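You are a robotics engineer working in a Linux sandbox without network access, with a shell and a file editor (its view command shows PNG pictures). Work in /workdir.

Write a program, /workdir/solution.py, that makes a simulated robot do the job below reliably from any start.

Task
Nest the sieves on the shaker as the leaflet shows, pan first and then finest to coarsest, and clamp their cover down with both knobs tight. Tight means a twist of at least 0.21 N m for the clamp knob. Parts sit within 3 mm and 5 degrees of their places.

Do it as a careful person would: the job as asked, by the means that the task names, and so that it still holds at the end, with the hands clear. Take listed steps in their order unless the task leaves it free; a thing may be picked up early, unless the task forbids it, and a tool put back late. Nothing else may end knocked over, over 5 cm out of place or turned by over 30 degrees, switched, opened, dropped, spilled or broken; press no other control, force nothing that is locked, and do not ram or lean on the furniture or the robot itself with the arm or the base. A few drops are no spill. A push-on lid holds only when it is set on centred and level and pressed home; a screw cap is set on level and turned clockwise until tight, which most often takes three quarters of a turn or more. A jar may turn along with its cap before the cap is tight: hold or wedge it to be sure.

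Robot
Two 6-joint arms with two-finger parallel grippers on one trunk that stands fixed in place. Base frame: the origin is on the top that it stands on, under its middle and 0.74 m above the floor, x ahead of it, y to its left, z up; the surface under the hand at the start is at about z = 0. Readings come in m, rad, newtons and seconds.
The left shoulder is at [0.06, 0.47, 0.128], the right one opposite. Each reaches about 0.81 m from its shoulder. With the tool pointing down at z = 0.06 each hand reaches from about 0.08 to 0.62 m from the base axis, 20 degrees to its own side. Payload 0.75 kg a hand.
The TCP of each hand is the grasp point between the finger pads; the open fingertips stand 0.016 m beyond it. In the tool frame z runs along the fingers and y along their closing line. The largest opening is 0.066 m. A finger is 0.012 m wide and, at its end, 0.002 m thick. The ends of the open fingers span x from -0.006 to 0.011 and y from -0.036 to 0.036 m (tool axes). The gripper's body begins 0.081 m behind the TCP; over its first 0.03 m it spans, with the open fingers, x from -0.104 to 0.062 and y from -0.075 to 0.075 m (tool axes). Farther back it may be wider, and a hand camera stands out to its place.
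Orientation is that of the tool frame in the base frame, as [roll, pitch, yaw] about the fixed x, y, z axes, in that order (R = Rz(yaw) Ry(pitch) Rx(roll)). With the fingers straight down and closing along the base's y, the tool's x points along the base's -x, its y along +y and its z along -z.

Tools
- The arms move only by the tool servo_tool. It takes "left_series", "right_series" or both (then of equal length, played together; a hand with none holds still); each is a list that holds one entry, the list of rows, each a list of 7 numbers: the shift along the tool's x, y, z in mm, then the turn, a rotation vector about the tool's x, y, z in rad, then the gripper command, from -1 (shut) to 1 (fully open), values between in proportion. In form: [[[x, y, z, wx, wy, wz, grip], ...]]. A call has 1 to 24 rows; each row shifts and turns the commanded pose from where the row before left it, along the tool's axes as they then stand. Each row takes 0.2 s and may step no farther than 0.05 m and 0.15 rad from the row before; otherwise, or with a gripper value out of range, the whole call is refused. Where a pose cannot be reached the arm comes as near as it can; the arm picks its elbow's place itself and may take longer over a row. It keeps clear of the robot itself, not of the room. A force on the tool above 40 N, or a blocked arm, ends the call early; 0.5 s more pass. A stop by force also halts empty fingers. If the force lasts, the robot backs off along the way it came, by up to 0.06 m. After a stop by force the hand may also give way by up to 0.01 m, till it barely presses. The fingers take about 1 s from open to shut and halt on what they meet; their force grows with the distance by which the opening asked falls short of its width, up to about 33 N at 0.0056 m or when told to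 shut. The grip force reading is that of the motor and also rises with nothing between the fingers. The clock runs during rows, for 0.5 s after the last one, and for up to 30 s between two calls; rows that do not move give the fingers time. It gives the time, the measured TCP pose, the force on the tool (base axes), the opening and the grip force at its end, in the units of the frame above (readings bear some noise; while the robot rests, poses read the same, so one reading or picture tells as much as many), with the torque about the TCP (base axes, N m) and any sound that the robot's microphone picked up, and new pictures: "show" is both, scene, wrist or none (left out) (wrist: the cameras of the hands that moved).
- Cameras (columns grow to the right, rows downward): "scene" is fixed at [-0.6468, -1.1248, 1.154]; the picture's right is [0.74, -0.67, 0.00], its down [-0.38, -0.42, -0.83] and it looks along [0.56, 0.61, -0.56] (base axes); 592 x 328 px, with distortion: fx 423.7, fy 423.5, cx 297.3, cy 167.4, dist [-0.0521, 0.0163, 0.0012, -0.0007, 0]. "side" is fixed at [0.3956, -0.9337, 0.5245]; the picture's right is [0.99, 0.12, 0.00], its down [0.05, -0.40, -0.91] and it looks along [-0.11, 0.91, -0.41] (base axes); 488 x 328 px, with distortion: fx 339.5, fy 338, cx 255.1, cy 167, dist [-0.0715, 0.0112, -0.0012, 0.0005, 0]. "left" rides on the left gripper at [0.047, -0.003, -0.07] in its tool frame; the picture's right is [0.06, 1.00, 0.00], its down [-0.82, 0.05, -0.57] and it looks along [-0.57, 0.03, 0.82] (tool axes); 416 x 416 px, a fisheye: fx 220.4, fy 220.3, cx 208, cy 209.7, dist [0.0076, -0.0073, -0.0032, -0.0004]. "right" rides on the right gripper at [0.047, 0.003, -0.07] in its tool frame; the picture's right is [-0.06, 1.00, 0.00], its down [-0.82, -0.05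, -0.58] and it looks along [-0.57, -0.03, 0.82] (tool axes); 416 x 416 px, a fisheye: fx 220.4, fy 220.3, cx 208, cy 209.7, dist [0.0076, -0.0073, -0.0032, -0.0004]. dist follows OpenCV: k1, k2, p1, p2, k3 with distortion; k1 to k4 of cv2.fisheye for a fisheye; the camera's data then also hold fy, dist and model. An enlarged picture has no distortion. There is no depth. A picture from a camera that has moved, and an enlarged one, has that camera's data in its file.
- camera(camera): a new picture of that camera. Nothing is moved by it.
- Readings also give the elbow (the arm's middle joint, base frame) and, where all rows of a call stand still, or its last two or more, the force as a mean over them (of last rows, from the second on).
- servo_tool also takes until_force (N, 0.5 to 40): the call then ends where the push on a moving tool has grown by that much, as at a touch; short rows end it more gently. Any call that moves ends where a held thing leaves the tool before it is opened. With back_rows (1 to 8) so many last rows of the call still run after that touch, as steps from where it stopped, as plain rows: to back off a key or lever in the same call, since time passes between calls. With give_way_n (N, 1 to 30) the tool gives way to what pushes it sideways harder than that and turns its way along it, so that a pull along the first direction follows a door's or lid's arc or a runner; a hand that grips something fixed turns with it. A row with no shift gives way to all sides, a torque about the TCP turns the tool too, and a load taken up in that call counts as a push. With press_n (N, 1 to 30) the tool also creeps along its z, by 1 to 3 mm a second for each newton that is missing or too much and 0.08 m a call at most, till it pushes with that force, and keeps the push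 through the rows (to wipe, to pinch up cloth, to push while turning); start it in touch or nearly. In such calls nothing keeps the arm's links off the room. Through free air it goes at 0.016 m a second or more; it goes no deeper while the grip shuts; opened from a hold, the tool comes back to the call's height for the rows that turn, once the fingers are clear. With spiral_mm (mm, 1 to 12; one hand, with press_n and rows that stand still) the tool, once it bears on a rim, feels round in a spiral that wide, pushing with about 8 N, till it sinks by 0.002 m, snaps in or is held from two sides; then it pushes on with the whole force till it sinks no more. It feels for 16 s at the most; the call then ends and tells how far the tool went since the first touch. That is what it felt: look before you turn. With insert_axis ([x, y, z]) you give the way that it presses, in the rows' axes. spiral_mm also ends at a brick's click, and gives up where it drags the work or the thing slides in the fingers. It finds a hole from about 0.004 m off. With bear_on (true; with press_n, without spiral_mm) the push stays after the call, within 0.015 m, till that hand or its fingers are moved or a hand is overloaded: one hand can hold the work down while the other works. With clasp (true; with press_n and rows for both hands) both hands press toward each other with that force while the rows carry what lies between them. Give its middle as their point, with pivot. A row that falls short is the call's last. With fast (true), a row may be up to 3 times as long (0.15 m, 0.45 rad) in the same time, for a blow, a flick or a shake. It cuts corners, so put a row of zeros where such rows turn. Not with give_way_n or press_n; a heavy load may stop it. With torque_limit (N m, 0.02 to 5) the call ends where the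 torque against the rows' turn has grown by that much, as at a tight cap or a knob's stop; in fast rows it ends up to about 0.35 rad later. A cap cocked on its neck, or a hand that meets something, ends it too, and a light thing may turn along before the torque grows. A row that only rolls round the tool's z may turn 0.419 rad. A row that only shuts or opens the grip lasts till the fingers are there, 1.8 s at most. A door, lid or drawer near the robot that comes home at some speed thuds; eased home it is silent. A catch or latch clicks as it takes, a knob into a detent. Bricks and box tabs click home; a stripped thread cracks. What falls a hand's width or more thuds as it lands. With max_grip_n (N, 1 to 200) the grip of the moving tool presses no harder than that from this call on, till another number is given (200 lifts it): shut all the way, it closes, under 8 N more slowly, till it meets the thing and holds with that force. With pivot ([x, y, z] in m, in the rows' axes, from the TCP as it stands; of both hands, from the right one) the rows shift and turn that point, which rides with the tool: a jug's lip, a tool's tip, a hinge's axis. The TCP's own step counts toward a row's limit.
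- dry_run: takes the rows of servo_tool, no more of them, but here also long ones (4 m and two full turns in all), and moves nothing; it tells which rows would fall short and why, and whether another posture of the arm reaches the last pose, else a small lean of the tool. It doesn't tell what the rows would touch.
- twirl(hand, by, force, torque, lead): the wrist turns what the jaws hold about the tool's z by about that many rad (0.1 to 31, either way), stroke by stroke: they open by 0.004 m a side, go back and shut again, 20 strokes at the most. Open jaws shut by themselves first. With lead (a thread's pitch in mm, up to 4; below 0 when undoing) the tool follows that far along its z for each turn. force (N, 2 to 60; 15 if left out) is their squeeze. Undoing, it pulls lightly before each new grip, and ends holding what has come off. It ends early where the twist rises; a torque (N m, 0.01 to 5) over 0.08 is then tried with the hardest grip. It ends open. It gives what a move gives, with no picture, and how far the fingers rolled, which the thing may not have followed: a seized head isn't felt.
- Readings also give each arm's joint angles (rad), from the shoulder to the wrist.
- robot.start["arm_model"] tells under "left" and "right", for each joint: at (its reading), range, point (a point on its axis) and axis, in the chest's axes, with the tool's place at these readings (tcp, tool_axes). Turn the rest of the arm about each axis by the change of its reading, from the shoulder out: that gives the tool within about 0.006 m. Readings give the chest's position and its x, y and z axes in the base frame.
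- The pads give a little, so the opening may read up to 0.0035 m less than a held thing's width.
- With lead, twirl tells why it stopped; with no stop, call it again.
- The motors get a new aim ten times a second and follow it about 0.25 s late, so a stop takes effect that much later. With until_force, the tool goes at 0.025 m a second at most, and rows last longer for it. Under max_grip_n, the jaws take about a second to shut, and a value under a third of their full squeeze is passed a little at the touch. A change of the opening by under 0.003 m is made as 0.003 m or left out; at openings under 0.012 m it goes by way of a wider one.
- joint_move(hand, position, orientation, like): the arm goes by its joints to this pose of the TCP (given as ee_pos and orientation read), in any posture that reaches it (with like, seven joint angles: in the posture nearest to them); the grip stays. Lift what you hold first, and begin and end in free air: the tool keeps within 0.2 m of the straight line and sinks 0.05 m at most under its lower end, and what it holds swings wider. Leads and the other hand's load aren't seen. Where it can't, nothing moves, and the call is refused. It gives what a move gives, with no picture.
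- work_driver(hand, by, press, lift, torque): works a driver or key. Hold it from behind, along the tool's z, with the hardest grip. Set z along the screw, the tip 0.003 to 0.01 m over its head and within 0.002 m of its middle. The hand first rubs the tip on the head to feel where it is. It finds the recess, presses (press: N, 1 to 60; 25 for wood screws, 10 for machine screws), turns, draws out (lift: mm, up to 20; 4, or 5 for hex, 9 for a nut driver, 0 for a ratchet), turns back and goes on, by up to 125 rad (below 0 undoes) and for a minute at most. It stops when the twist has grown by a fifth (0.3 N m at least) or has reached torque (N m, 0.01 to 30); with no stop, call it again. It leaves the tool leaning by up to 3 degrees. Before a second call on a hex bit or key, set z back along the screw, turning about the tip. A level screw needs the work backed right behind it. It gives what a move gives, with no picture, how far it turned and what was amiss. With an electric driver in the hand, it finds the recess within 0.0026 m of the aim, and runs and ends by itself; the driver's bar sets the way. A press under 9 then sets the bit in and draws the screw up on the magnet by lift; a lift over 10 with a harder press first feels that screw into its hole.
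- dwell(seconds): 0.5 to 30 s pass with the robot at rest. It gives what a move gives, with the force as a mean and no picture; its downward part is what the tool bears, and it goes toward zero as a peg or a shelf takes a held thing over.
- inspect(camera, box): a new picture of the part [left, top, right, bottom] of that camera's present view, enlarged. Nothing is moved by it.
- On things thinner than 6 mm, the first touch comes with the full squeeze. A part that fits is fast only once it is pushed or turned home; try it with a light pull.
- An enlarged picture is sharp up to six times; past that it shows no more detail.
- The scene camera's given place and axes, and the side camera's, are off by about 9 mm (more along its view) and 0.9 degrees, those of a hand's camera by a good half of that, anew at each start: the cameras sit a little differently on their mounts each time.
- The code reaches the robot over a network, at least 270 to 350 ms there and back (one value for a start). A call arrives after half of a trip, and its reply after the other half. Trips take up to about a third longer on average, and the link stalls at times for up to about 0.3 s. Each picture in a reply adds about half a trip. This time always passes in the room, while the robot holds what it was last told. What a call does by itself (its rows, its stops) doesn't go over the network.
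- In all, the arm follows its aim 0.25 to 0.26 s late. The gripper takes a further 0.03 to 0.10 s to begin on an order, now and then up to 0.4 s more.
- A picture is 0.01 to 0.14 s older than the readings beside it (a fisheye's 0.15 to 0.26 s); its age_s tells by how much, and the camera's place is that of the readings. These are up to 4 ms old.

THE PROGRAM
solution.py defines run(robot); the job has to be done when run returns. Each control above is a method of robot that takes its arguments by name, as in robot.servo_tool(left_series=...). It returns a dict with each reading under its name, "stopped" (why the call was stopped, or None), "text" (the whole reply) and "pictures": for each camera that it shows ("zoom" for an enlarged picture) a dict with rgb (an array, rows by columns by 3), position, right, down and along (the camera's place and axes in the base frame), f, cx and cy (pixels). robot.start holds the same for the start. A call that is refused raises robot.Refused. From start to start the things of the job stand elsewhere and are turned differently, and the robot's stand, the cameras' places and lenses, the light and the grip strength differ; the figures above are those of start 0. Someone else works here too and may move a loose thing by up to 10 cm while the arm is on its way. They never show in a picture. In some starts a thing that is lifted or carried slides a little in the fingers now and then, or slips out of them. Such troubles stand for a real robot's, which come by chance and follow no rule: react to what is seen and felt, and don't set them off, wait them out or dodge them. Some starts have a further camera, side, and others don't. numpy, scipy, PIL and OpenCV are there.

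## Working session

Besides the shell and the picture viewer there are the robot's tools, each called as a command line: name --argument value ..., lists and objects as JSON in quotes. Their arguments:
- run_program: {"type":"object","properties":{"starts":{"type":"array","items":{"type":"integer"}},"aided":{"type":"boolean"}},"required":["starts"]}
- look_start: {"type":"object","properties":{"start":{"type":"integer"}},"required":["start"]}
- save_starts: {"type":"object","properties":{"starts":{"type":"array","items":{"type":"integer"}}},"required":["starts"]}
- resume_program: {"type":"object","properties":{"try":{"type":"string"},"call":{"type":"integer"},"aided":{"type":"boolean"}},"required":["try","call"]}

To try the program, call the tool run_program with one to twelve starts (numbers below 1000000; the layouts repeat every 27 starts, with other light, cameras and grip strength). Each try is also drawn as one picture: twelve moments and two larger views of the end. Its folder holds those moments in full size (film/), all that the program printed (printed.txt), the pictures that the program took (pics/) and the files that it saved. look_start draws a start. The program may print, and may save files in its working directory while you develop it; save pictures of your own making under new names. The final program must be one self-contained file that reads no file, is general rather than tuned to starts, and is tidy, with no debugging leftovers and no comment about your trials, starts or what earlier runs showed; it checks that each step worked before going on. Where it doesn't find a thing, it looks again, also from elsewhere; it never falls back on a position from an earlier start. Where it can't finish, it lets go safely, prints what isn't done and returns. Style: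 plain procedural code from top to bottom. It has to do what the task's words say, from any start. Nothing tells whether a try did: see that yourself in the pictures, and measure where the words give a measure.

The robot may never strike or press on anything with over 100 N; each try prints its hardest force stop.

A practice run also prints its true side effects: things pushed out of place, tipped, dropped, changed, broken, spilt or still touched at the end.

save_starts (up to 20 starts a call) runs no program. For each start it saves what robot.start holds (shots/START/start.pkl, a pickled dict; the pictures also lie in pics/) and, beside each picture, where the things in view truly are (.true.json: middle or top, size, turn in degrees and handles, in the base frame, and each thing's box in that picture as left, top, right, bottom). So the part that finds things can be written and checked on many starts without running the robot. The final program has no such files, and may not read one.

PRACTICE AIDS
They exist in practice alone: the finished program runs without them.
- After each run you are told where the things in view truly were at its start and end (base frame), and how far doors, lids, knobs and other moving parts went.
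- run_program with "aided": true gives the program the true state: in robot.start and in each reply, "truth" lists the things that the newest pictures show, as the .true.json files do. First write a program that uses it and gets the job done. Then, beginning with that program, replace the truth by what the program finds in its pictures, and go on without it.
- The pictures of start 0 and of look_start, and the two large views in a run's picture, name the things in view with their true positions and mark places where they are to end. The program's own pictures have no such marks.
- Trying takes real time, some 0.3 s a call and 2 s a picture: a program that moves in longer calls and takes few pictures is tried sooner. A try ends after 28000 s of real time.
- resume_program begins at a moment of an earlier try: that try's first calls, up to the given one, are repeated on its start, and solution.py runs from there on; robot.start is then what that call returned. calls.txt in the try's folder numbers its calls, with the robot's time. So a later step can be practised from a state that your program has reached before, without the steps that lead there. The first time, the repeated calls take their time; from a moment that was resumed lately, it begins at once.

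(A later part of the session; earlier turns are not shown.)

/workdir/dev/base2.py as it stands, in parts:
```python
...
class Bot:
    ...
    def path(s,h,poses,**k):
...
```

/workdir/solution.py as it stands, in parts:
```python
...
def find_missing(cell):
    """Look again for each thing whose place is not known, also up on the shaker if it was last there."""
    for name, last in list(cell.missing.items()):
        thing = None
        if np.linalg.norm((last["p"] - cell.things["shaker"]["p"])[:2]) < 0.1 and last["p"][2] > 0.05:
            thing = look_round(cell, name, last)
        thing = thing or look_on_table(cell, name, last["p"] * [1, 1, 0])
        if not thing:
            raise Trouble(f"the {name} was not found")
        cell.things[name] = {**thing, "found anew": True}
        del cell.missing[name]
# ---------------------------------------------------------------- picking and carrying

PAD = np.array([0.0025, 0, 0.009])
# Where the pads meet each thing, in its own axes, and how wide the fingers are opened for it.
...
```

```bash
cd /workdir && sed -n 1380,1867p solution.py
```

```text
    rise(cell, hand, 0.038)
    arm.opening = OPEN


def set_down(cell, hand, spot, look=True):
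    """Set the load on the table."""
    name = cell.arm[hand].load["name"]
    p, R = carry(cell, hand, spot, 0.04)
    if look:
        measure_load(cell, hand, strict=False)
    lower_to(cell, hand, p + 0.01 * UP, R, 0.008)
    lower_to(cell, hand, p - 0.002 * UP, R, 0.003)
    release(cell, hand)
    cell.things[name].update(p=cell.things[name]["p"] * [1, 1, 0], R=R)


def unload(cell, hand):
    """Set the load on the table, at the nearest roomy spot that it can be carried to."""
    load = cell.arm[hand].load
    spots, ways = free_spots(cell, load["name"], 150), turned_holds(load["name"], invert(pose(load)))
    merits = [min(ease(cell, hand, load["name"], *compose(spot, ways), 0.04).max(), 0.02)
              - 0.01 * np.linalg.norm(spot[0] - tool(cell, hand)[0]) for spot in spots]
    set_down(cell, hand, spots[cell.random.choice(np.argsort(merits)[-4:])])


def stand_up(cell, name):
    """Take a toppled knob by its head, swing it toward upright about the pads, and set it down in the open.

    It is carried as if the way it is to lie next were upright."""
    knob, (ways, _, steady), options = cell.things[name], holds(name), []
    middle = np.maximum(knob["p"] + knob["R"] @ HEAD, [-np.inf, -np.inf, 0.0115])
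    p, R = (part[:, ::36] for part in turned_holds(name, ways))
    spots = [(spot, access(cell, name, spot)) for spot in free_spots(cell, name, 12)]
    for swing in [knob["tip"] - tip for tip, _ in RESTS if tip <= knob["tip"]]:
        for yaw in np.arange(0, 2 * np.pi, 0.3) if knob["tip"] > 3 else [heading(-knob["R"][:, 2])]:
            axes = rz(yaw) @ ry(-swing)
            grasps = compose((middle - axes @ HEAD, axes), (p, R))
            here = np.array([ease(cell, hand, name, *grasps, 0.04) for hand in HANDS]) * steady[:, None]
            here *= grasps[1][..., 2, 2] < -0.64
            for spot, there in spots:
                merits = link(here, there)
                k, way = np.unravel_index(merits.argmax(), merits.shape)
                at = way, here[k, way].argmax()
                options.append((merits.max() * (0.15 + swing), HANDS[k], spot, (p[at], R[at]),
                                (grasps[0][at], grasps[1][at])))
    merit, hand, spot, hold, grasp = max(options, key=lambda option: option[0])
    if merit <= 0:
        raise Trouble(f"the {name} has fallen out of reach")
    pick(cell, hand, name, compose(invert(pose(knob)), grasp), look=False)
    cell.arm[hand].load.update(zip(("p", "R"), invert(hold)))
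    set_down(cell, hand, spot, look=False)
    forget(cell, name)


def find_all(cell):
    """Find whatever is missing, and stand toppled knobs up."""
    for _ in range(8):
        find_missing(cell)
        toppled = [name for name in KNOBS if cell.things[name].get("tip")]
        if not toppled:
            return
        stand_up(cell, toppled[0])
    raise Trouble("a knob does not stay upright")


def let_down(cell, hand):
    """Lower the load straight onto what is under it, and let go."""
    load, drops = load_pose(cell, hand), np.arange(0, 0.5, 0.002)
    spheres = load_spheres(load["name"])
    middles = spheres[:, :3] @ load["R"].T + load["p"] - drops[:, None, None] * UP
    rests = (distance(obstacles(cell), middles) < spheres[:, 3]).any(1)
    lower_to(cell, hand, load["p"] - drops[rests.argmax()] * UP, load["R"], 0.005)
    release(cell, hand)


# ---------------------------------------------------------------- the nest

NEST = ("pan",) + SIEVES + ("cover",)
# The height of each part's bottom above the table when it is in place.
LEVEL = dict(zip(NEST, 0.0655 + 0.022 * np.arange(7) + [0, 0, 0, 0, 0, 0, 0.004]), bar=0.2105)
THREAD_START, KNOB_DOWN, PITCH = 0.23, 0.2225, 0.00125
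# Twists in N m: one safely over what is asked, and one that a knob gives only at its stop.
FIRM, AT_STOP = 0.28, 0.42
# Fingers that close below this width are sliding off the knob's head.
OFF_MIDDLE = 0.026
# How far from its place a part may be seen: aside, in height and in lean.
LEEWAY = {"pan": (0.0025, 0.005, 0.045), "sieve": (0.0025, 0.005, 0.045), "cover": (0.0025, 0.005, 0.045),
          "bar": (0.006, 0.006, 0.13), "knob": (0.008, 0.006, 0.25)}


def place_of(cell, name):
    """The pose at which a part is to be let go."""
    shaker = cell.things["shaker"]
    if name in KNOBS:
        return shaker["p"] + shaker["R"] @ [0, (2 * KNOBS.index(name) - 1) * ROD_APART, THREAD_START], shaker["R"]
    return shaker["p"] + LEVEL[name] * UP, shaker["R"] @ rz(np.pi / 2)


def sits(cell, name):
    """Whether a part was seen in its place. If so, it is noted as level there."""
    thing, (p, R) = cell.things[name], place_of(cell, name)
    off = thing["p"] - p
    if off[2] < -0.012 or (np.array([np.linalg.norm(off[:2]), off[2], lean(thing)]) > LEEWAY[kind_of(name)]).any():
        return False
    thing.update(p=p + off * [name in NEST, name in NEST, name in KNOBS and off[2] < -0.004], R=R)
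    return True


def let_go(cell, hand):
    """Let go of a part on the shaker and look at it. Tells whether it sits right."""
    name = cell.arm[hand].load["name"]
    release(cell, hand)
    set_opening(cell, hand, OPEN)
    view = snapshot(cell, hand)
    seen = refit([view], cell.errors, cell.things[name], UNSURE)
    if seen["match"] < SEEN:
        forget(cell, name)
        return False
    cell.things[name] = seen
    return sits(cell, name)


def seat_in_nest(cell, hand, goal):
    """Lower a part into the one below, aimed by what the same picture shows of both, and centre it on the shaker."""
    name = cell.arm[hand].load["name"]
    below = cell.things[(("shaker",) + NEST)[NEST.index(name)]]
    middle, R = carry(cell, hand, goal, 0.028)
    for attempt in range(5):
        view = hidden_by(measure_load(cell, hand), cell.errors, load_pose(cell, hand))
        seen = refit([view], cell.errors, below, np.diag([0.002, 0.002, 0.0015, 1e-4, 1e-4, 1e-4]), 6)
        # So little shows of the part below that a far shift is believed only on every other attempt.
        shift = seen["p"] - below["p"]
        shift *= seen["match"] > 0.35 and (np.linalg.norm(shift) < 0.003 or attempt % 2)
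        mouth = np.append((below["p"] + shift)[:2], middle[2] + shift[2])
        inward = (middle + shift / 2 - mouth) * [1, 1, 0]
        inward /= max(1, np.linalg.norm(inward) / 0.0015)
        stray = cell.random.normal(size=3) * [0.0006, 0.0006, 0] * min(attempt, 2)
        lower_to(cell, hand, mouth + inward / 3 + stray + 0.0125 * UP, R, 0.005, 0.0009)
        lower_to(cell, hand, mouth + inward + 0.002 * UP, R, 0.003)
        measure_load(cell, hand)
        if load_pose(cell, hand)["p"][2] < mouth[2] + 0.0075:
            lower_to(cell, hand, mouth + inward + 0.0015 * UP, R, 0.003, 0.0008, height=0.0013)
        if load_pose(cell, hand)["p"][2] < mouth[2] + (0.003 if name == "cover" else 0.004):
            return let_go(cell, hand)
        rise(cell, hand, 0.022)
    raise Trouble(f"the {name} does not go into the nest")


# ---------------------------------------------------------------- the clamp

def rub(cell, hand, radius):
    """Rub the load round in a level spiral, twisting it a little, so that a hole that bears on its rod can find it."""
    arm, share = cell.arm[hand], np.linspace(0, 1, 25)[1:-1]
    a, swell = 6 * np.pi * share + cell.random.uniform(0, 7), radius * np.minimum(0.3 + share, 6 - 6 * share).clip(0, 1)
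    (p, R), middle = tool(cell, hand), load_pose(cell, hand)["p"]
    turns, shifts = rz(4 * swell * np.sin(1.7 * a)), rz(a)[..., 0] * swell[:, None]
    changes = posture(cell, hand, middle + shifts + turns @ (p - middle), turns @ R) - joints(cell, hand)
    leads = friction(arm.q)[1] * (np.sign(np.diff(changes, axis=0, prepend=0)) - arm.side) * [0.6, 0, 0, 0.6, 0.6, 0.6]
    send(cell, hand, [*(arm.aim + changes + leads), arm.aim])


def depths(cell, hand):
    """How far the load's highest and lowest hole have gone down over the rods."""
    load = load_pose(cell, hand)
    if load["name"] in NEST or np.linalg.norm((load["p"] - place_of(cell, load["name"])[0])[:2]) > 0.009:
        return 0, 0
    slant = (load["name"] == "bar") * ROD_APART * abs(load["R"][2, 0])
    return ROD_TOP - load["p"][2] - slant, ROD_TOP - load["p"][2] + slant


def thread_on(cell, hand, aim, R):
    """Thread the load over the rods and down to this point. If no hole finds its rod, lift it again.

    It is not pushed down till all holes are on, since the bar would wedge on one rod alone."""
    top = np.append(aim[:2], ROD_TOP)
    lower_to(cell, hand, top + 0.003 * UP, R, 0.003, 0.0009, angle=0.018)
    lower_to(cell, hand, top - 0.0115 * UP, R, 0.003)
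    for radius in (0.004, 0.004, 0.005, None):
        measure_load(cell, hand)
        least, most = depths(cell, hand)
        if least > 0.003:
            lower_to(cell, hand, np.append(load_pose(cell, hand)["p"][:2], aim[2] - 0.001), R, 0.003)
            return True
        if not radius or most > 0.018:
            break
        rub(cell, hand, radius)
    if most < 0.004:
        lower_to(cell, hand, np.append(load_pose(cell, hand)["p"][:2], ROD_TOP + 0.011), R, 0.003)
    return most >= 0.004


def seat_bar(cell, hand, goal):
    """Thread the bar over both rods and down onto the cover."""
    p, R = carry(cell, hand, goal, hover("bar", goal[0]))
    for _ in range(3):
        measure_load(cell, hand)
        if thread_on(cell, hand, p, R):
            return let_go(cell, hand)
    raise Trouble("the bar does not go over the rods")


def bar_shift(cell, view, point):
    """By how much a view shows a point that is fixed to the bar off its known place."""
    bar = cell.things["bar"]
    seen = refit([view], cell.errors, bar, np.diag([0.002, 0.002, 0.002, 0.01, 0.01, 0.005]), 6)
    shift = seen["p"] + seen["R"] @ bar["R"].T @ (point - bar["p"]) - point
    return shift * (seen["match"] > 0.35)


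def seat_knob(cell, hand, goal):
    """Slide a knob over its rod, down to where the thread begins."""
    p, R = carry(cell, hand, goal, hover("knob", goal[0]))
    lower_to(cell, hand, np.append(p[:2], ROD_TOP + 0.012), R, 0.005)
    for trust in (0.5, 0, 1, 0.5):
        view = hidden_by(measure_load(cell, hand), cell.errors, load_pose(cell, hand))
        if thread_on(cell, hand, p + trust * bar_shift(cell, view, p), R):
            return let_go(cell, hand)
    raise Trouble("the knob does not go over its rod")


def wrench(cell, name):
    """How to turn a knob on its rod: the hand, its tilt, and the headings at which a stroke begins and ends."""
    yaws, best = np.radians(np.arange(0, 360, 5)), (0,)
    for hand in HANDS:
        for tilt in TILTS[TILTS > 0.3]:
            R = leaning(yaws, tilt + 0 * yaws)
            point = np.append(cell.things[name]["p"][:2], LEVEL["bar"] + 0.012) + GRIPS["knob"][0][0]
            merits = ease(cell, hand, name, point - R @ PAD, R, 0.012) * (1 - 0.8 * abs(tilt - 0.55))
            for steps in (9, 18, 27):
                worst = np.min([np.roll(merits, k) for k in range(steps + 1)], 0)
                merit = worst.max() * steps ** 0.8
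                if merit > best[0]:
                    best = merit, hand, tilt, yaws[worst.argmax()], yaws[worst.argmax()] - yaws[steps]
    if best[0] <= 0:
        raise Trouble("the knob is out of reach")
    return SimpleNamespace(name=name, **dict(zip(("hand", "tilt", "start", "end"), best[1:])))


def arc(cell, way, a, b, sink=0.0):
    """The true joint angles that swing the hand round its knob from one heading to another."""
    R = leaning(np.linspace(a, b, 30), np.full(30, way.tilt))
    point = cell.things[way.name]["p"] + GRIPS["knob"][0][0] - np.linspace(0, sink, 30)[:, None] * UP
    return posture(cell, way.hand, point - R @ PAD, R)


def measure_gap(cell, way):
    """Measure where the knob between the open fingers is. Gives how far it has yet to go down to the level bar.

    The first look, with the knob at the start of its thread, tells by how much the height reads wrong."""
    view, knob = snapshot(cell, way.hand), cell.things[way.name]
    views = [unmasked(view), unmasked(close_up(cell, view, knob["p"] + 0.012 * UP, 0.026))]
    seen = refit(views, cell.errors, knob, np.diag([0.002, 0.002, 0.003, 0.004, 0.004, 1e-4]))
    if seen["match"] < SEEN:
        forget(cell, way.name)
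        raise Trouble("the knob is not seen on its rod")
    knob["p"] = seen["p"]
    knob.setdefault("misread", np.clip(seen["p"][2] - THREAD_START, -0.0012, 0.0008))
    return seen["p"][2] - knob["misread"] - KNOB_DOWN


def reach_knob(cell, way):
    """Put the open fingers round a knob, ready for a stroke."""
    hand, arm = way.hand, cell.arm[way.hand]
    p, R = forward(root_of(cell, hand), arc(cell, way, way.start, way.start)[0])
    arm.opening = OPEN
    travel(cell, hand, posture(cell, hand, p + 0.022 * UP, R))
    line(cell, hand, p, R, 0.006)


def swing_back(cell, way, yaw):
    """Open the fingers and swing them back to the start of a stroke."""
    cell.arm[way.hand].opening = GRIPS["knob"][1]
    follow(cell, way.hand, [arc(cell, way, yaw, way.start)], 0.036)


def twist(cell, way):
    """The torque about the knob's axis against tightening, as the hand reads it."""
    arm = cell.arm[way.hand]
    return (arm.torque + np.cross(tool(cell, way.hand)[0] - cell.things[way.name]["p"], arm.force))[2]


def present_yaw(cell, way):
    return way.start + wrap(heading(tool(cell, way.hand)[1][:, 2]) - way.start + 1) - 1


def run_down(cell, way, leave):
    """Spin a knob down till this gap is left under it, or it bears on the bar."""
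    hand, arm, stroke = way.hand, cell.arm[way.hand], way.start - way.end
    drop, gap, stops = PITCH * stroke / (2 * np.pi), measure_gap(cell, way), 0
    for _ in range(12):
        count = min(int((gap - leave) / drop + 0.5), int(0.003 / drop))
        if count <= 0:
            return
        swing_back(cell, way, way.start)
        for _ in range(count):
            arm.opening = 0
            sweep = arc(cell, way, way.start, way.end, 0.002)
            free = follow(cell, hand, [sweep], 0.036, strict=False, torque_limit=0.3)
            if not free:
                set_opening(cell, hand, GRIPS["knob"][1])
            swing_back(cell, way, present_yaw(cell, way))
            if not free:
                break
            cell.things[way.name]["p"] = cell.things[way.name]["p"] - drop * UP
        gap, stops = measure_gap(cell, way), 0 if free else stops + 1
        if not free and gap < 0.001 * stops:
            return
    raise Trouble("the knob does not run down its thread")


def tighten(cell, way):
    """Turn a knob in small steps till the twist leaps at its stop, pries the fingers open, or has long been firm.

    A first stroke with open fingers shows how much of the twist is the arm's own friction.
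    After they have slid off, the fingers shut later in the stroke, so as to meet the lobes another way."""
    arm, yaws = cell.arm[way.hand], np.arange(way.start, way.end - 0.01, -np.radians(7.5))

    def stroke(open_steps):
        swing_back(cell, way, present_yaw(cell, way))
        for k, (a, b) in enumerate(zip(yaws, yaws[1:])):
            width, arm.opening = arm.width, arm.opening * (k < open_steps)
            follow(cell, way.hand, [arc(cell, way, a, b)], 0.02)
            yield twist(cell, way), arm.width > width + 0.0003

    idle, firm, slides, before = np.mean([reading for reading, _ in stroke(len(yaws))]), 0, 0, AT_STOP
    for _ in range(200 // len(yaws)):
        for reading, pried in stroke(2 * slides % 6):
            torque = reading - idle
            firm += torque > FIRM
            if (torque > AT_STOP and (pried or torque > before + 0.12)) or firm * (1 + slides) > 48:
                set_opening(cell, way.hand, GRIPS["knob"][1])
                return
            if arm.width < OFF_MIDDLE:
                slides += 1
                break
            before = torque
    raise Trouble("the knob does not get tight")


def knobs_on(cell):
    """Whether both knobs are on their rods; one that is not known to be is looked for and put back."""
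    lost = [name for name in KNOBS if name not in cell.things or not sits(cell, name)]
    return all(put(cell, name, seat_knob) for name in lost)


def screw(cell, name, leave):
    """Screw a knob down till this gap is left under it; with no gap, till it is tight."""
    if not knobs_on(cell):
        return False
    way = wrench(cell, name)
    reach_knob(cell, way)
    run_down(cell, way, max(leave, 0.0003))
    if not leave:
        tighten(cell, way)
        swing_back(cell, way, present_yaw(cell, way))
        if measure_gap(cell, way) > 0.002:
            raise Trouble("the knob has stuck above the bar")
    rise(cell, way.hand, 0.025)
    cell.arm[way.hand].opening = OPEN
    return True


# ---------------------------------------------------------------- the job

def find_things(cell):
    stand_clear(cell)
    study_shaker(cell, survey(cell))
    find_all(cell)
    if cell.things[KNOBS[0]]["p"][1] > cell.things[KNOBS[1]]["p"][1]:
        cell.things.update({a: dict(cell.things[b], name=a) for a, b in (KNOBS, KNOBS[::-1])})
    return True


def fetch_clamp(cell):
    """Move the bar or a knob into the open now if it would be hard to get at with the nest in place."""
    find_all(cell)
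    later = SimpleNamespace(**dict(vars(cell), things={"shaker": cell.things["shaker"]}))
    for name in ("red", "bar"):
        later.things[name] = dict(zip(("p", "R"), place_of(cell, name)))
    for name in KNOBS + ("bar",):
        there = pose(cell.things[name])
        if access(later, name, there).max() < 0.004 and access(cell, name, there).max() > 0:
            move_aside(cell, name, cell.things["shaker"]["p"])
    return True


def put(cell, name, seat):
    """Take a part toward its place; seat does the last of it. Tells whether the part then sits right."""
    find_all(cell)
    goal = place_of(cell, name)
    if np.linalg.norm(cell.things[name]["p"] - goal[0]) < 0.03:
        cell.things[name] = look_round(cell, name, cell.things[name]) or cell.things[name]
        if sits(cell, name):
            return True
    culprit = in_the_way(cell, name)
    if culprit:
        move_aside(cell, culprit, cell.things[name]["p"])
    hand, hold, stop = plan(cell, name, goal)
    pick(cell, hand, name, hold)
    if stop:
        set_down(cell, hand, stop)
        return False
    return seat(cell, hand, goal)


# One knob waits a little above the bar while the other is tightened, so that the bar can tip only slightly.
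STEPS = ([("find the parts", find_things, ()), ("get the clamp within reach", fetch_clamp, ())]
         + [(f"nest the {name}", put, (name, seat_in_nest)) for name in NEST]
         + [("lay the bar", put, ("bar", seat_bar))] + [(f"put on {name}", put, (name, seat_knob)) for name in KNOBS]
         + [("run down knob 1", screw, ("knob 1", 0.0011)), ("tighten knob 2", screw, ("knob 2", 0)),
            ("tighten knob 1", screw, ("knob 1", 0)), ("try knob 2 again", screw, ("knob 2", 0))])


def recover(cell):
    """Get the hand that is out empty and clear of the things round it."""
    for hand, arm in cell.arm.items():
        if arm.parked:
            continue
        note(cell, cell.robot.dwell(seconds=1.0))
        name = arm.load and arm.load["name"]
        if arm.load and arm.width < EMPTY:
            cell.things[name], arm.load = load_pose(cell, hand), None
            forget(cell, name)
        if not arm.load:
            set_opening(cell, hand, max(arm.opening, min(arm.width + 0.02, OPEN)))
            rise(cell, hand, 0.04)
            arm.opening = OPEN
        elif depths(cell, hand)[1] > 0.004:
            release(cell, hand)
        else:
            rise(cell, hand, 0.03)
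            unload(cell, hand)
            forget(cell, name)


def insist(cell, tries, step, *arguments):
    """Try a step till it tells that it is done; after trouble, get clear first. Gives what is still amiss, if any."""
    amiss, troubled = "it did not come right", False
    for _ in range(tries):
        try:
            if troubled:
                recover(cell)
                troubled = False
            if step(cell, *arguments):
                return None
        except (Trouble, cell.robot.Refused) as trouble:
            amiss, troubled = str(trouble), True
    return amiss


def empty_hands(cell):
    if any(arm.load or arm.opening < OPEN for arm in cell.arm.values()):
        recover(cell)
    return True


def stand_clear(cell):
    for hand in HANDS:
        if cell.arm[hand].load:
            let_down(cell, hand)
        park(cell, hand)
    return True


def new_cell(robot):
    """All that is known about the robot and the things round it."""
    arms = {hand: SimpleNamespace(opening=OPEN, sent=OPEN, owed=0, load=None, lost=True, parked=True) for hand in HANDS}
    cell = SimpleNamespace(robot=robot, arm=arms, things={}, missing={}, tint={}, random=np.random.default_rng(0),
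                           caution=0.0, errors={hand: np.zeros(ERRORS) for hand in HANDS},
                           mount={hand: camera_mount(robot.start, hand) for hand in HANDS})
    note(cell, robot.start)
    return cell


def run(robot):
    cell = new_cell(robot)
    for k, (_, step, arguments) in enumerate(STEPS):
        amiss = insist(cell, 8, step, *arguments)
        if amiss:
            print(f"Not done: {', '.join(entry[0] for entry in STEPS[k:])} ({amiss}).")
            break
    else:
        print("The nest is clamped and both knobs are tight.")
    insist(cell, 4, empty_hands)
    amiss = insist(cell, 5, stand_clear)
    if amiss:
        print(f"Not done: take the hands clear ({amiss}).")
```

```bash
cd /workdir && cat > dev/recov.py <<'EOF'
import sys, glob, os, cv2, numpy as np
tiles = []
for d in sorted(sum((glob.glob(f"runs/{p}_start*") for p in sys.argv[2:]), [])):
    calls = [l.split() for l in open(d + "/calls.txt") if l.strip()]
    pics = sorted(glob.glob(d + "/pics/*.png"))
    pics = [p for p in pics if not os.path.basename(p).startswith("000_")]
    n, events = 0, []
    for i, c in enumerate(calls):
        if c[3] in ("camera", "inspect"):
            n += 1
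        if c[3] == "dwell" and (i + 1 == len(calls) or calls[i + 1][3] != "camera"):
            k = n - 1
            while "zoom" in pics[k]:
                k -= 1
            events.append((c[0], c[1], os.path.basename(pics[k])))
            im = cv2.imread(pics[k])
            im = cv2.resize(im, (312, 312))
            cv2.putText(im, f"{d[-3:]} t={c[1]} {os.path.basename(pics[k])[:-4]}", (3, 16), 0, 0.5, (0, 255, 255), 1)
            tiles.append(im)
    print(d, len(pics), n, events)
while len(tiles) % 5:
    tiles.append(np.zeros_like(tiles[0]))
cv2.imwrite(sys.argv[1], np.vstack([np.hstack(tiles[i:i + 5]) for i in range(0, len(tiles), 5)]))
EOF
python dev/recov.py recov_056_057.png 056 057
```

```text
runs/056_start108 135 135 [('324', '612.4', '367_right.png')]
runs/056_start109 126 126 [('121', '248.0', '147_left.png')]
runs/056_start110 122 122 [('88', '191.4', '110_right.png')]
runs/056_start111 117 117 []
runs/056_start112 127 127 []
runs/056_start113 121 121 [('275', '516.0', '314_left.png')]
runs/056_start114 117 117 [('89', '183.5', '110_right.png')]
runs/056_start115 124 124 []
runs/056_start116 112 112 []
runs/056_start117 115 115 [('259', '505.3', '297_left.png')]
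runs/056_start118 117 117 []
runs/056_start119 122 122 []
runs/057_start120 123 123 []
runs/057_start121 140 140 [('416', '798.4', '463_right.png')]
runs/057_start122 128 128 []
runs/057_start123 114 114 []
runs/057_start124 121 121 [('181', '343.5', '214_left.png')]
runs/057_start125 125 125 [('146', '282.1', '175_left.png'), ('166', '328.9', '193_left.png')]
runs/057_start126 123 123 [('88', '182.7', '110_right.png')]
runs/057_start127 112 112 []
runs/057_start128 117 117 []
runs/057_start129 137 137 [('158', '299.5', '188_right.png')]
runs/057_start130 122 122 []
runs/057_start131 122 122 [('88', '173.8', '109_right.png')]
```

View /workdir/recov_056_057.png

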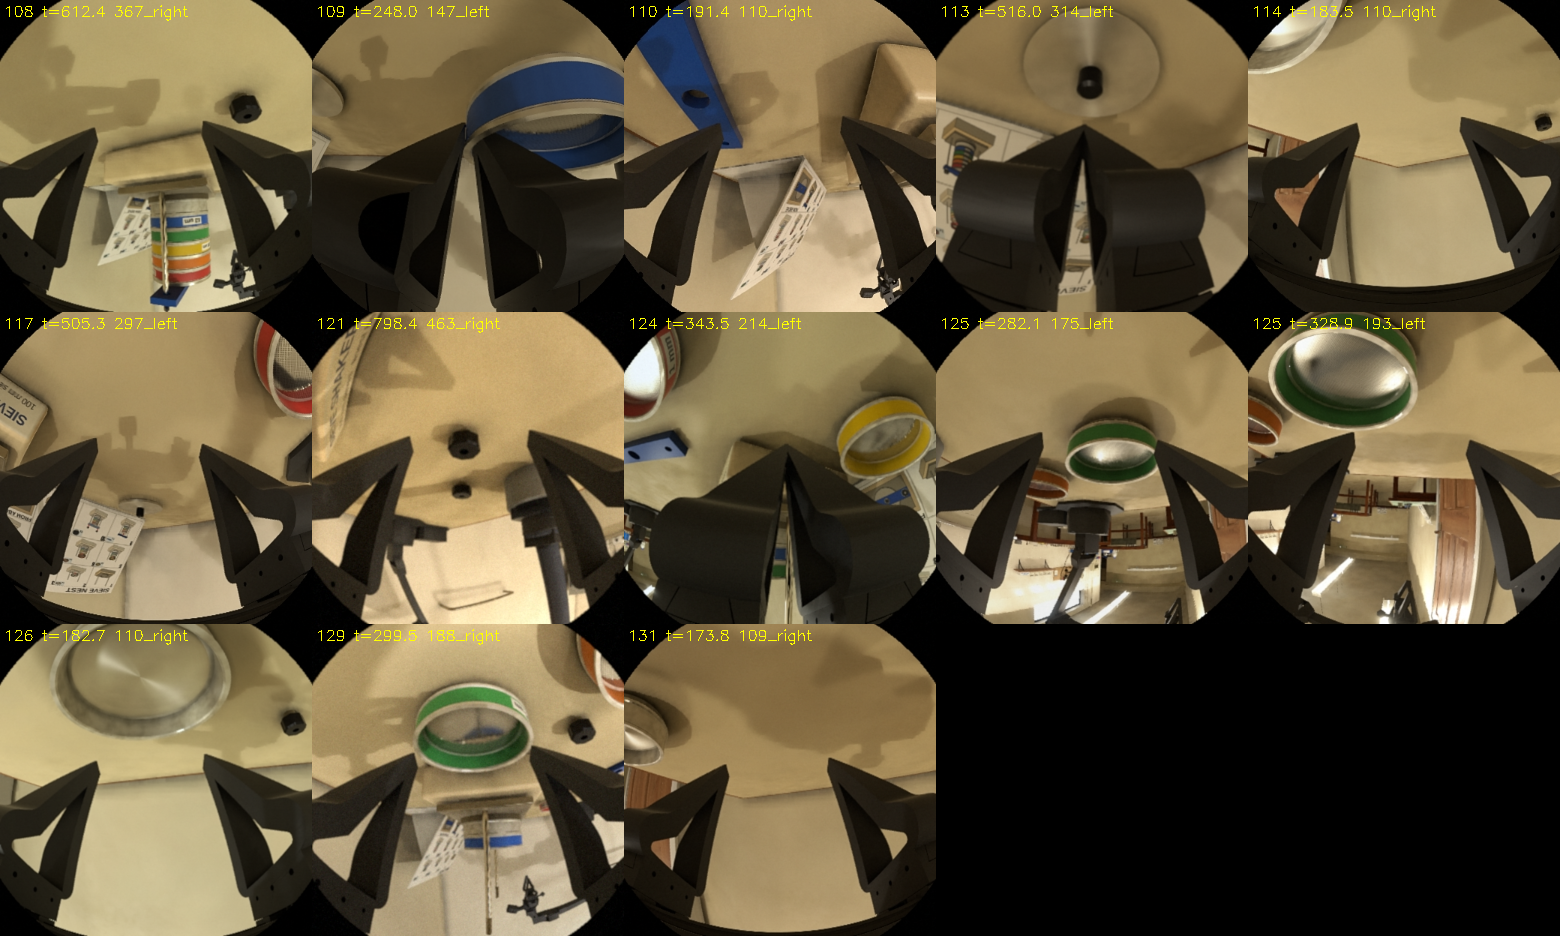

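```bash
cd /workdir && sed -n 108,130p runs/056_start109/calls.txt | tr '\n' ';'; echo; sed -n 264,280p runs/056_start113/calls.txt | tr '\n' ';'; echo; sed -n 166,186p runs/057_start124/calls.txt | tr '\n' ';'; echo
python - <<'EOF'
import glob, os, cv2, numpy as np
rows = []
for d, name in (("056_start109", "147_left"), ("056_start113", "314_left"), ("057_start124", "214_left"), ("057_start125", "175_left")):
    pics = [p for p in sorted(glob.glob(f"runs/{d}/pics/*.png")) if "zoom" not in p]
    k = [os.path.basename(p)[:-4] for p in pics].index(name)
    row = []
    for p in pics[k - 2:k + 3]:
        im = cv2.resize(cv2.imread(p), (312, 312))
        cv2.putText(im, d[-3:] + " " + os.path.basename(p)[:-4], (3, 16), 0, 0.5, (0, 255, 255), 1)
        row.append(im)
    rows.append(np.hstack(row))
cv2.imwrite("recov_detail.png", np.vstack(rows))
EOF
```

```text
108 219.3 s dwell;109 219.7 s camera;110 225.9 s servo_tool;111 230.1 s servo_tool;112 231.4 s dwell;113 231.8 s camera;114 234.1 s servo_tool;115 235.8 s servo_tool;116 237.4 s servo_tool;117 239.4 s servo_tool;118 240.7 s dwell;119 241.1 s camera;120 246.2 s servo_tool;121 248.0 s dwell;122 249.4 s servo_tool;123 250.4 s joint_move;124 252.5 s servo_tool;125 255.4 s servo_tool;126 256.7 s dwell;127 257.1 s camera;128 262.9 s servo_tool;129 266.5 s servo_tool;130 267.8 s dwell;
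264 497.7 s dwell;265 498.0 s camera;266 503.4 s servo_tool;267 504.7 s dwell;268 505.0 s camera;269 507.1 s servo_tool;270 508.7 s servo_tool;271 510.3 s servo_tool;272 512.1 s servo_tool;273 513.4 s dwell;274 513.7 s camera;275 516.0 s dwell;276 517.9 s servo_tool;277 519.9 s servo_tool;278 522.8 s servo_tool;279 524.1 s dwell;280 524.4 s camera;
166 318.2 s servo_tool;167 319.9 s servo_tool;168 321.8 s servo_tool;169 323.7 s servo_tool;170 325.2 s dwell;171 325.6 s camera;172 329.6 s servo_tool;173 331.0 s dwell;174 331.3 s camera;175 333.7 s servo_tool;176 335.4 s servo_tool;177 337.1 s servo_tool;178 339.1 s servo_tool;179 340.5 s dwell;180 340.9 s camera;181 343.5 s dwell;182 345.2 s servo_tool;183 347.3 s servo_tool;184 349.9 s servo_tool;185 351.2 s dwell;186 351.6 s camera;
```

View /workdir/recov_detail.png

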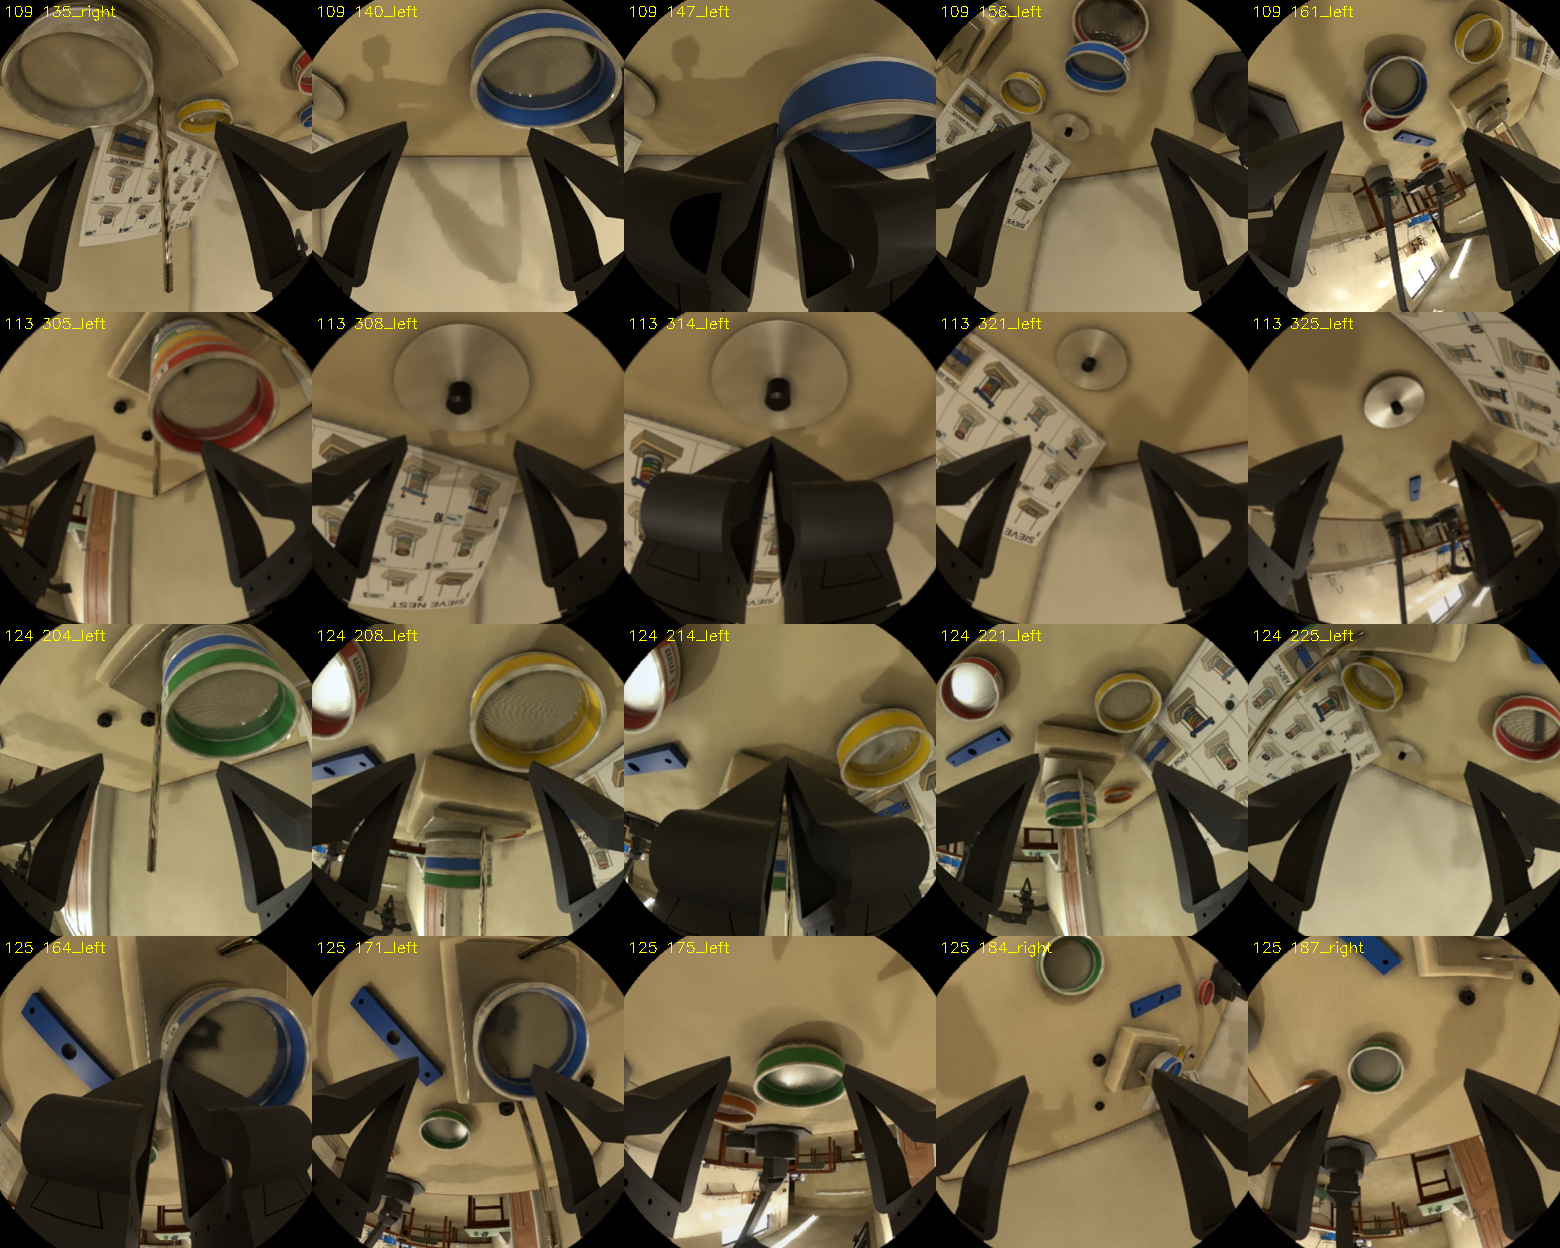

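```bash
cd /workdir && python - <<'EOF'
import ast, re
s = open("solution.py").read()
t = s.replace("        del cell.missing[name]\n# ------", "        del cell.missing[name]\n\n\n# ------")
assert ast.dump(ast.parse(s)) == ast.dump(ast.parse(t)) and len(t) == len(s) + 2
open("solution.py", "w").write(t)
lines = t.split("\n")
print([ (i + 1, lines[i-2:i]) for i, l in enumerate(lines) if l.startswith("# -----") and (lines[i-1] or lines[i-2]) ])
print("longest line", max(map(len, lines)), "| trailing blanks", sum(l != l.rstrip() for l in lines))
print("file access:", re.findall(r"\b(?:open\(|imread|imwrite|pickle|np\.load|np\.save|truth)", t))
EOF
cp solution.py final_v13.py; md5sum solution.py
```

```text
[(10, ['from scipy.spatial.transform import Rotation', ''])]
longest line 120 | trailing blanks 0
file access: []
e9598db61d6c76f098fd5f7d3783152e  solution.py
```

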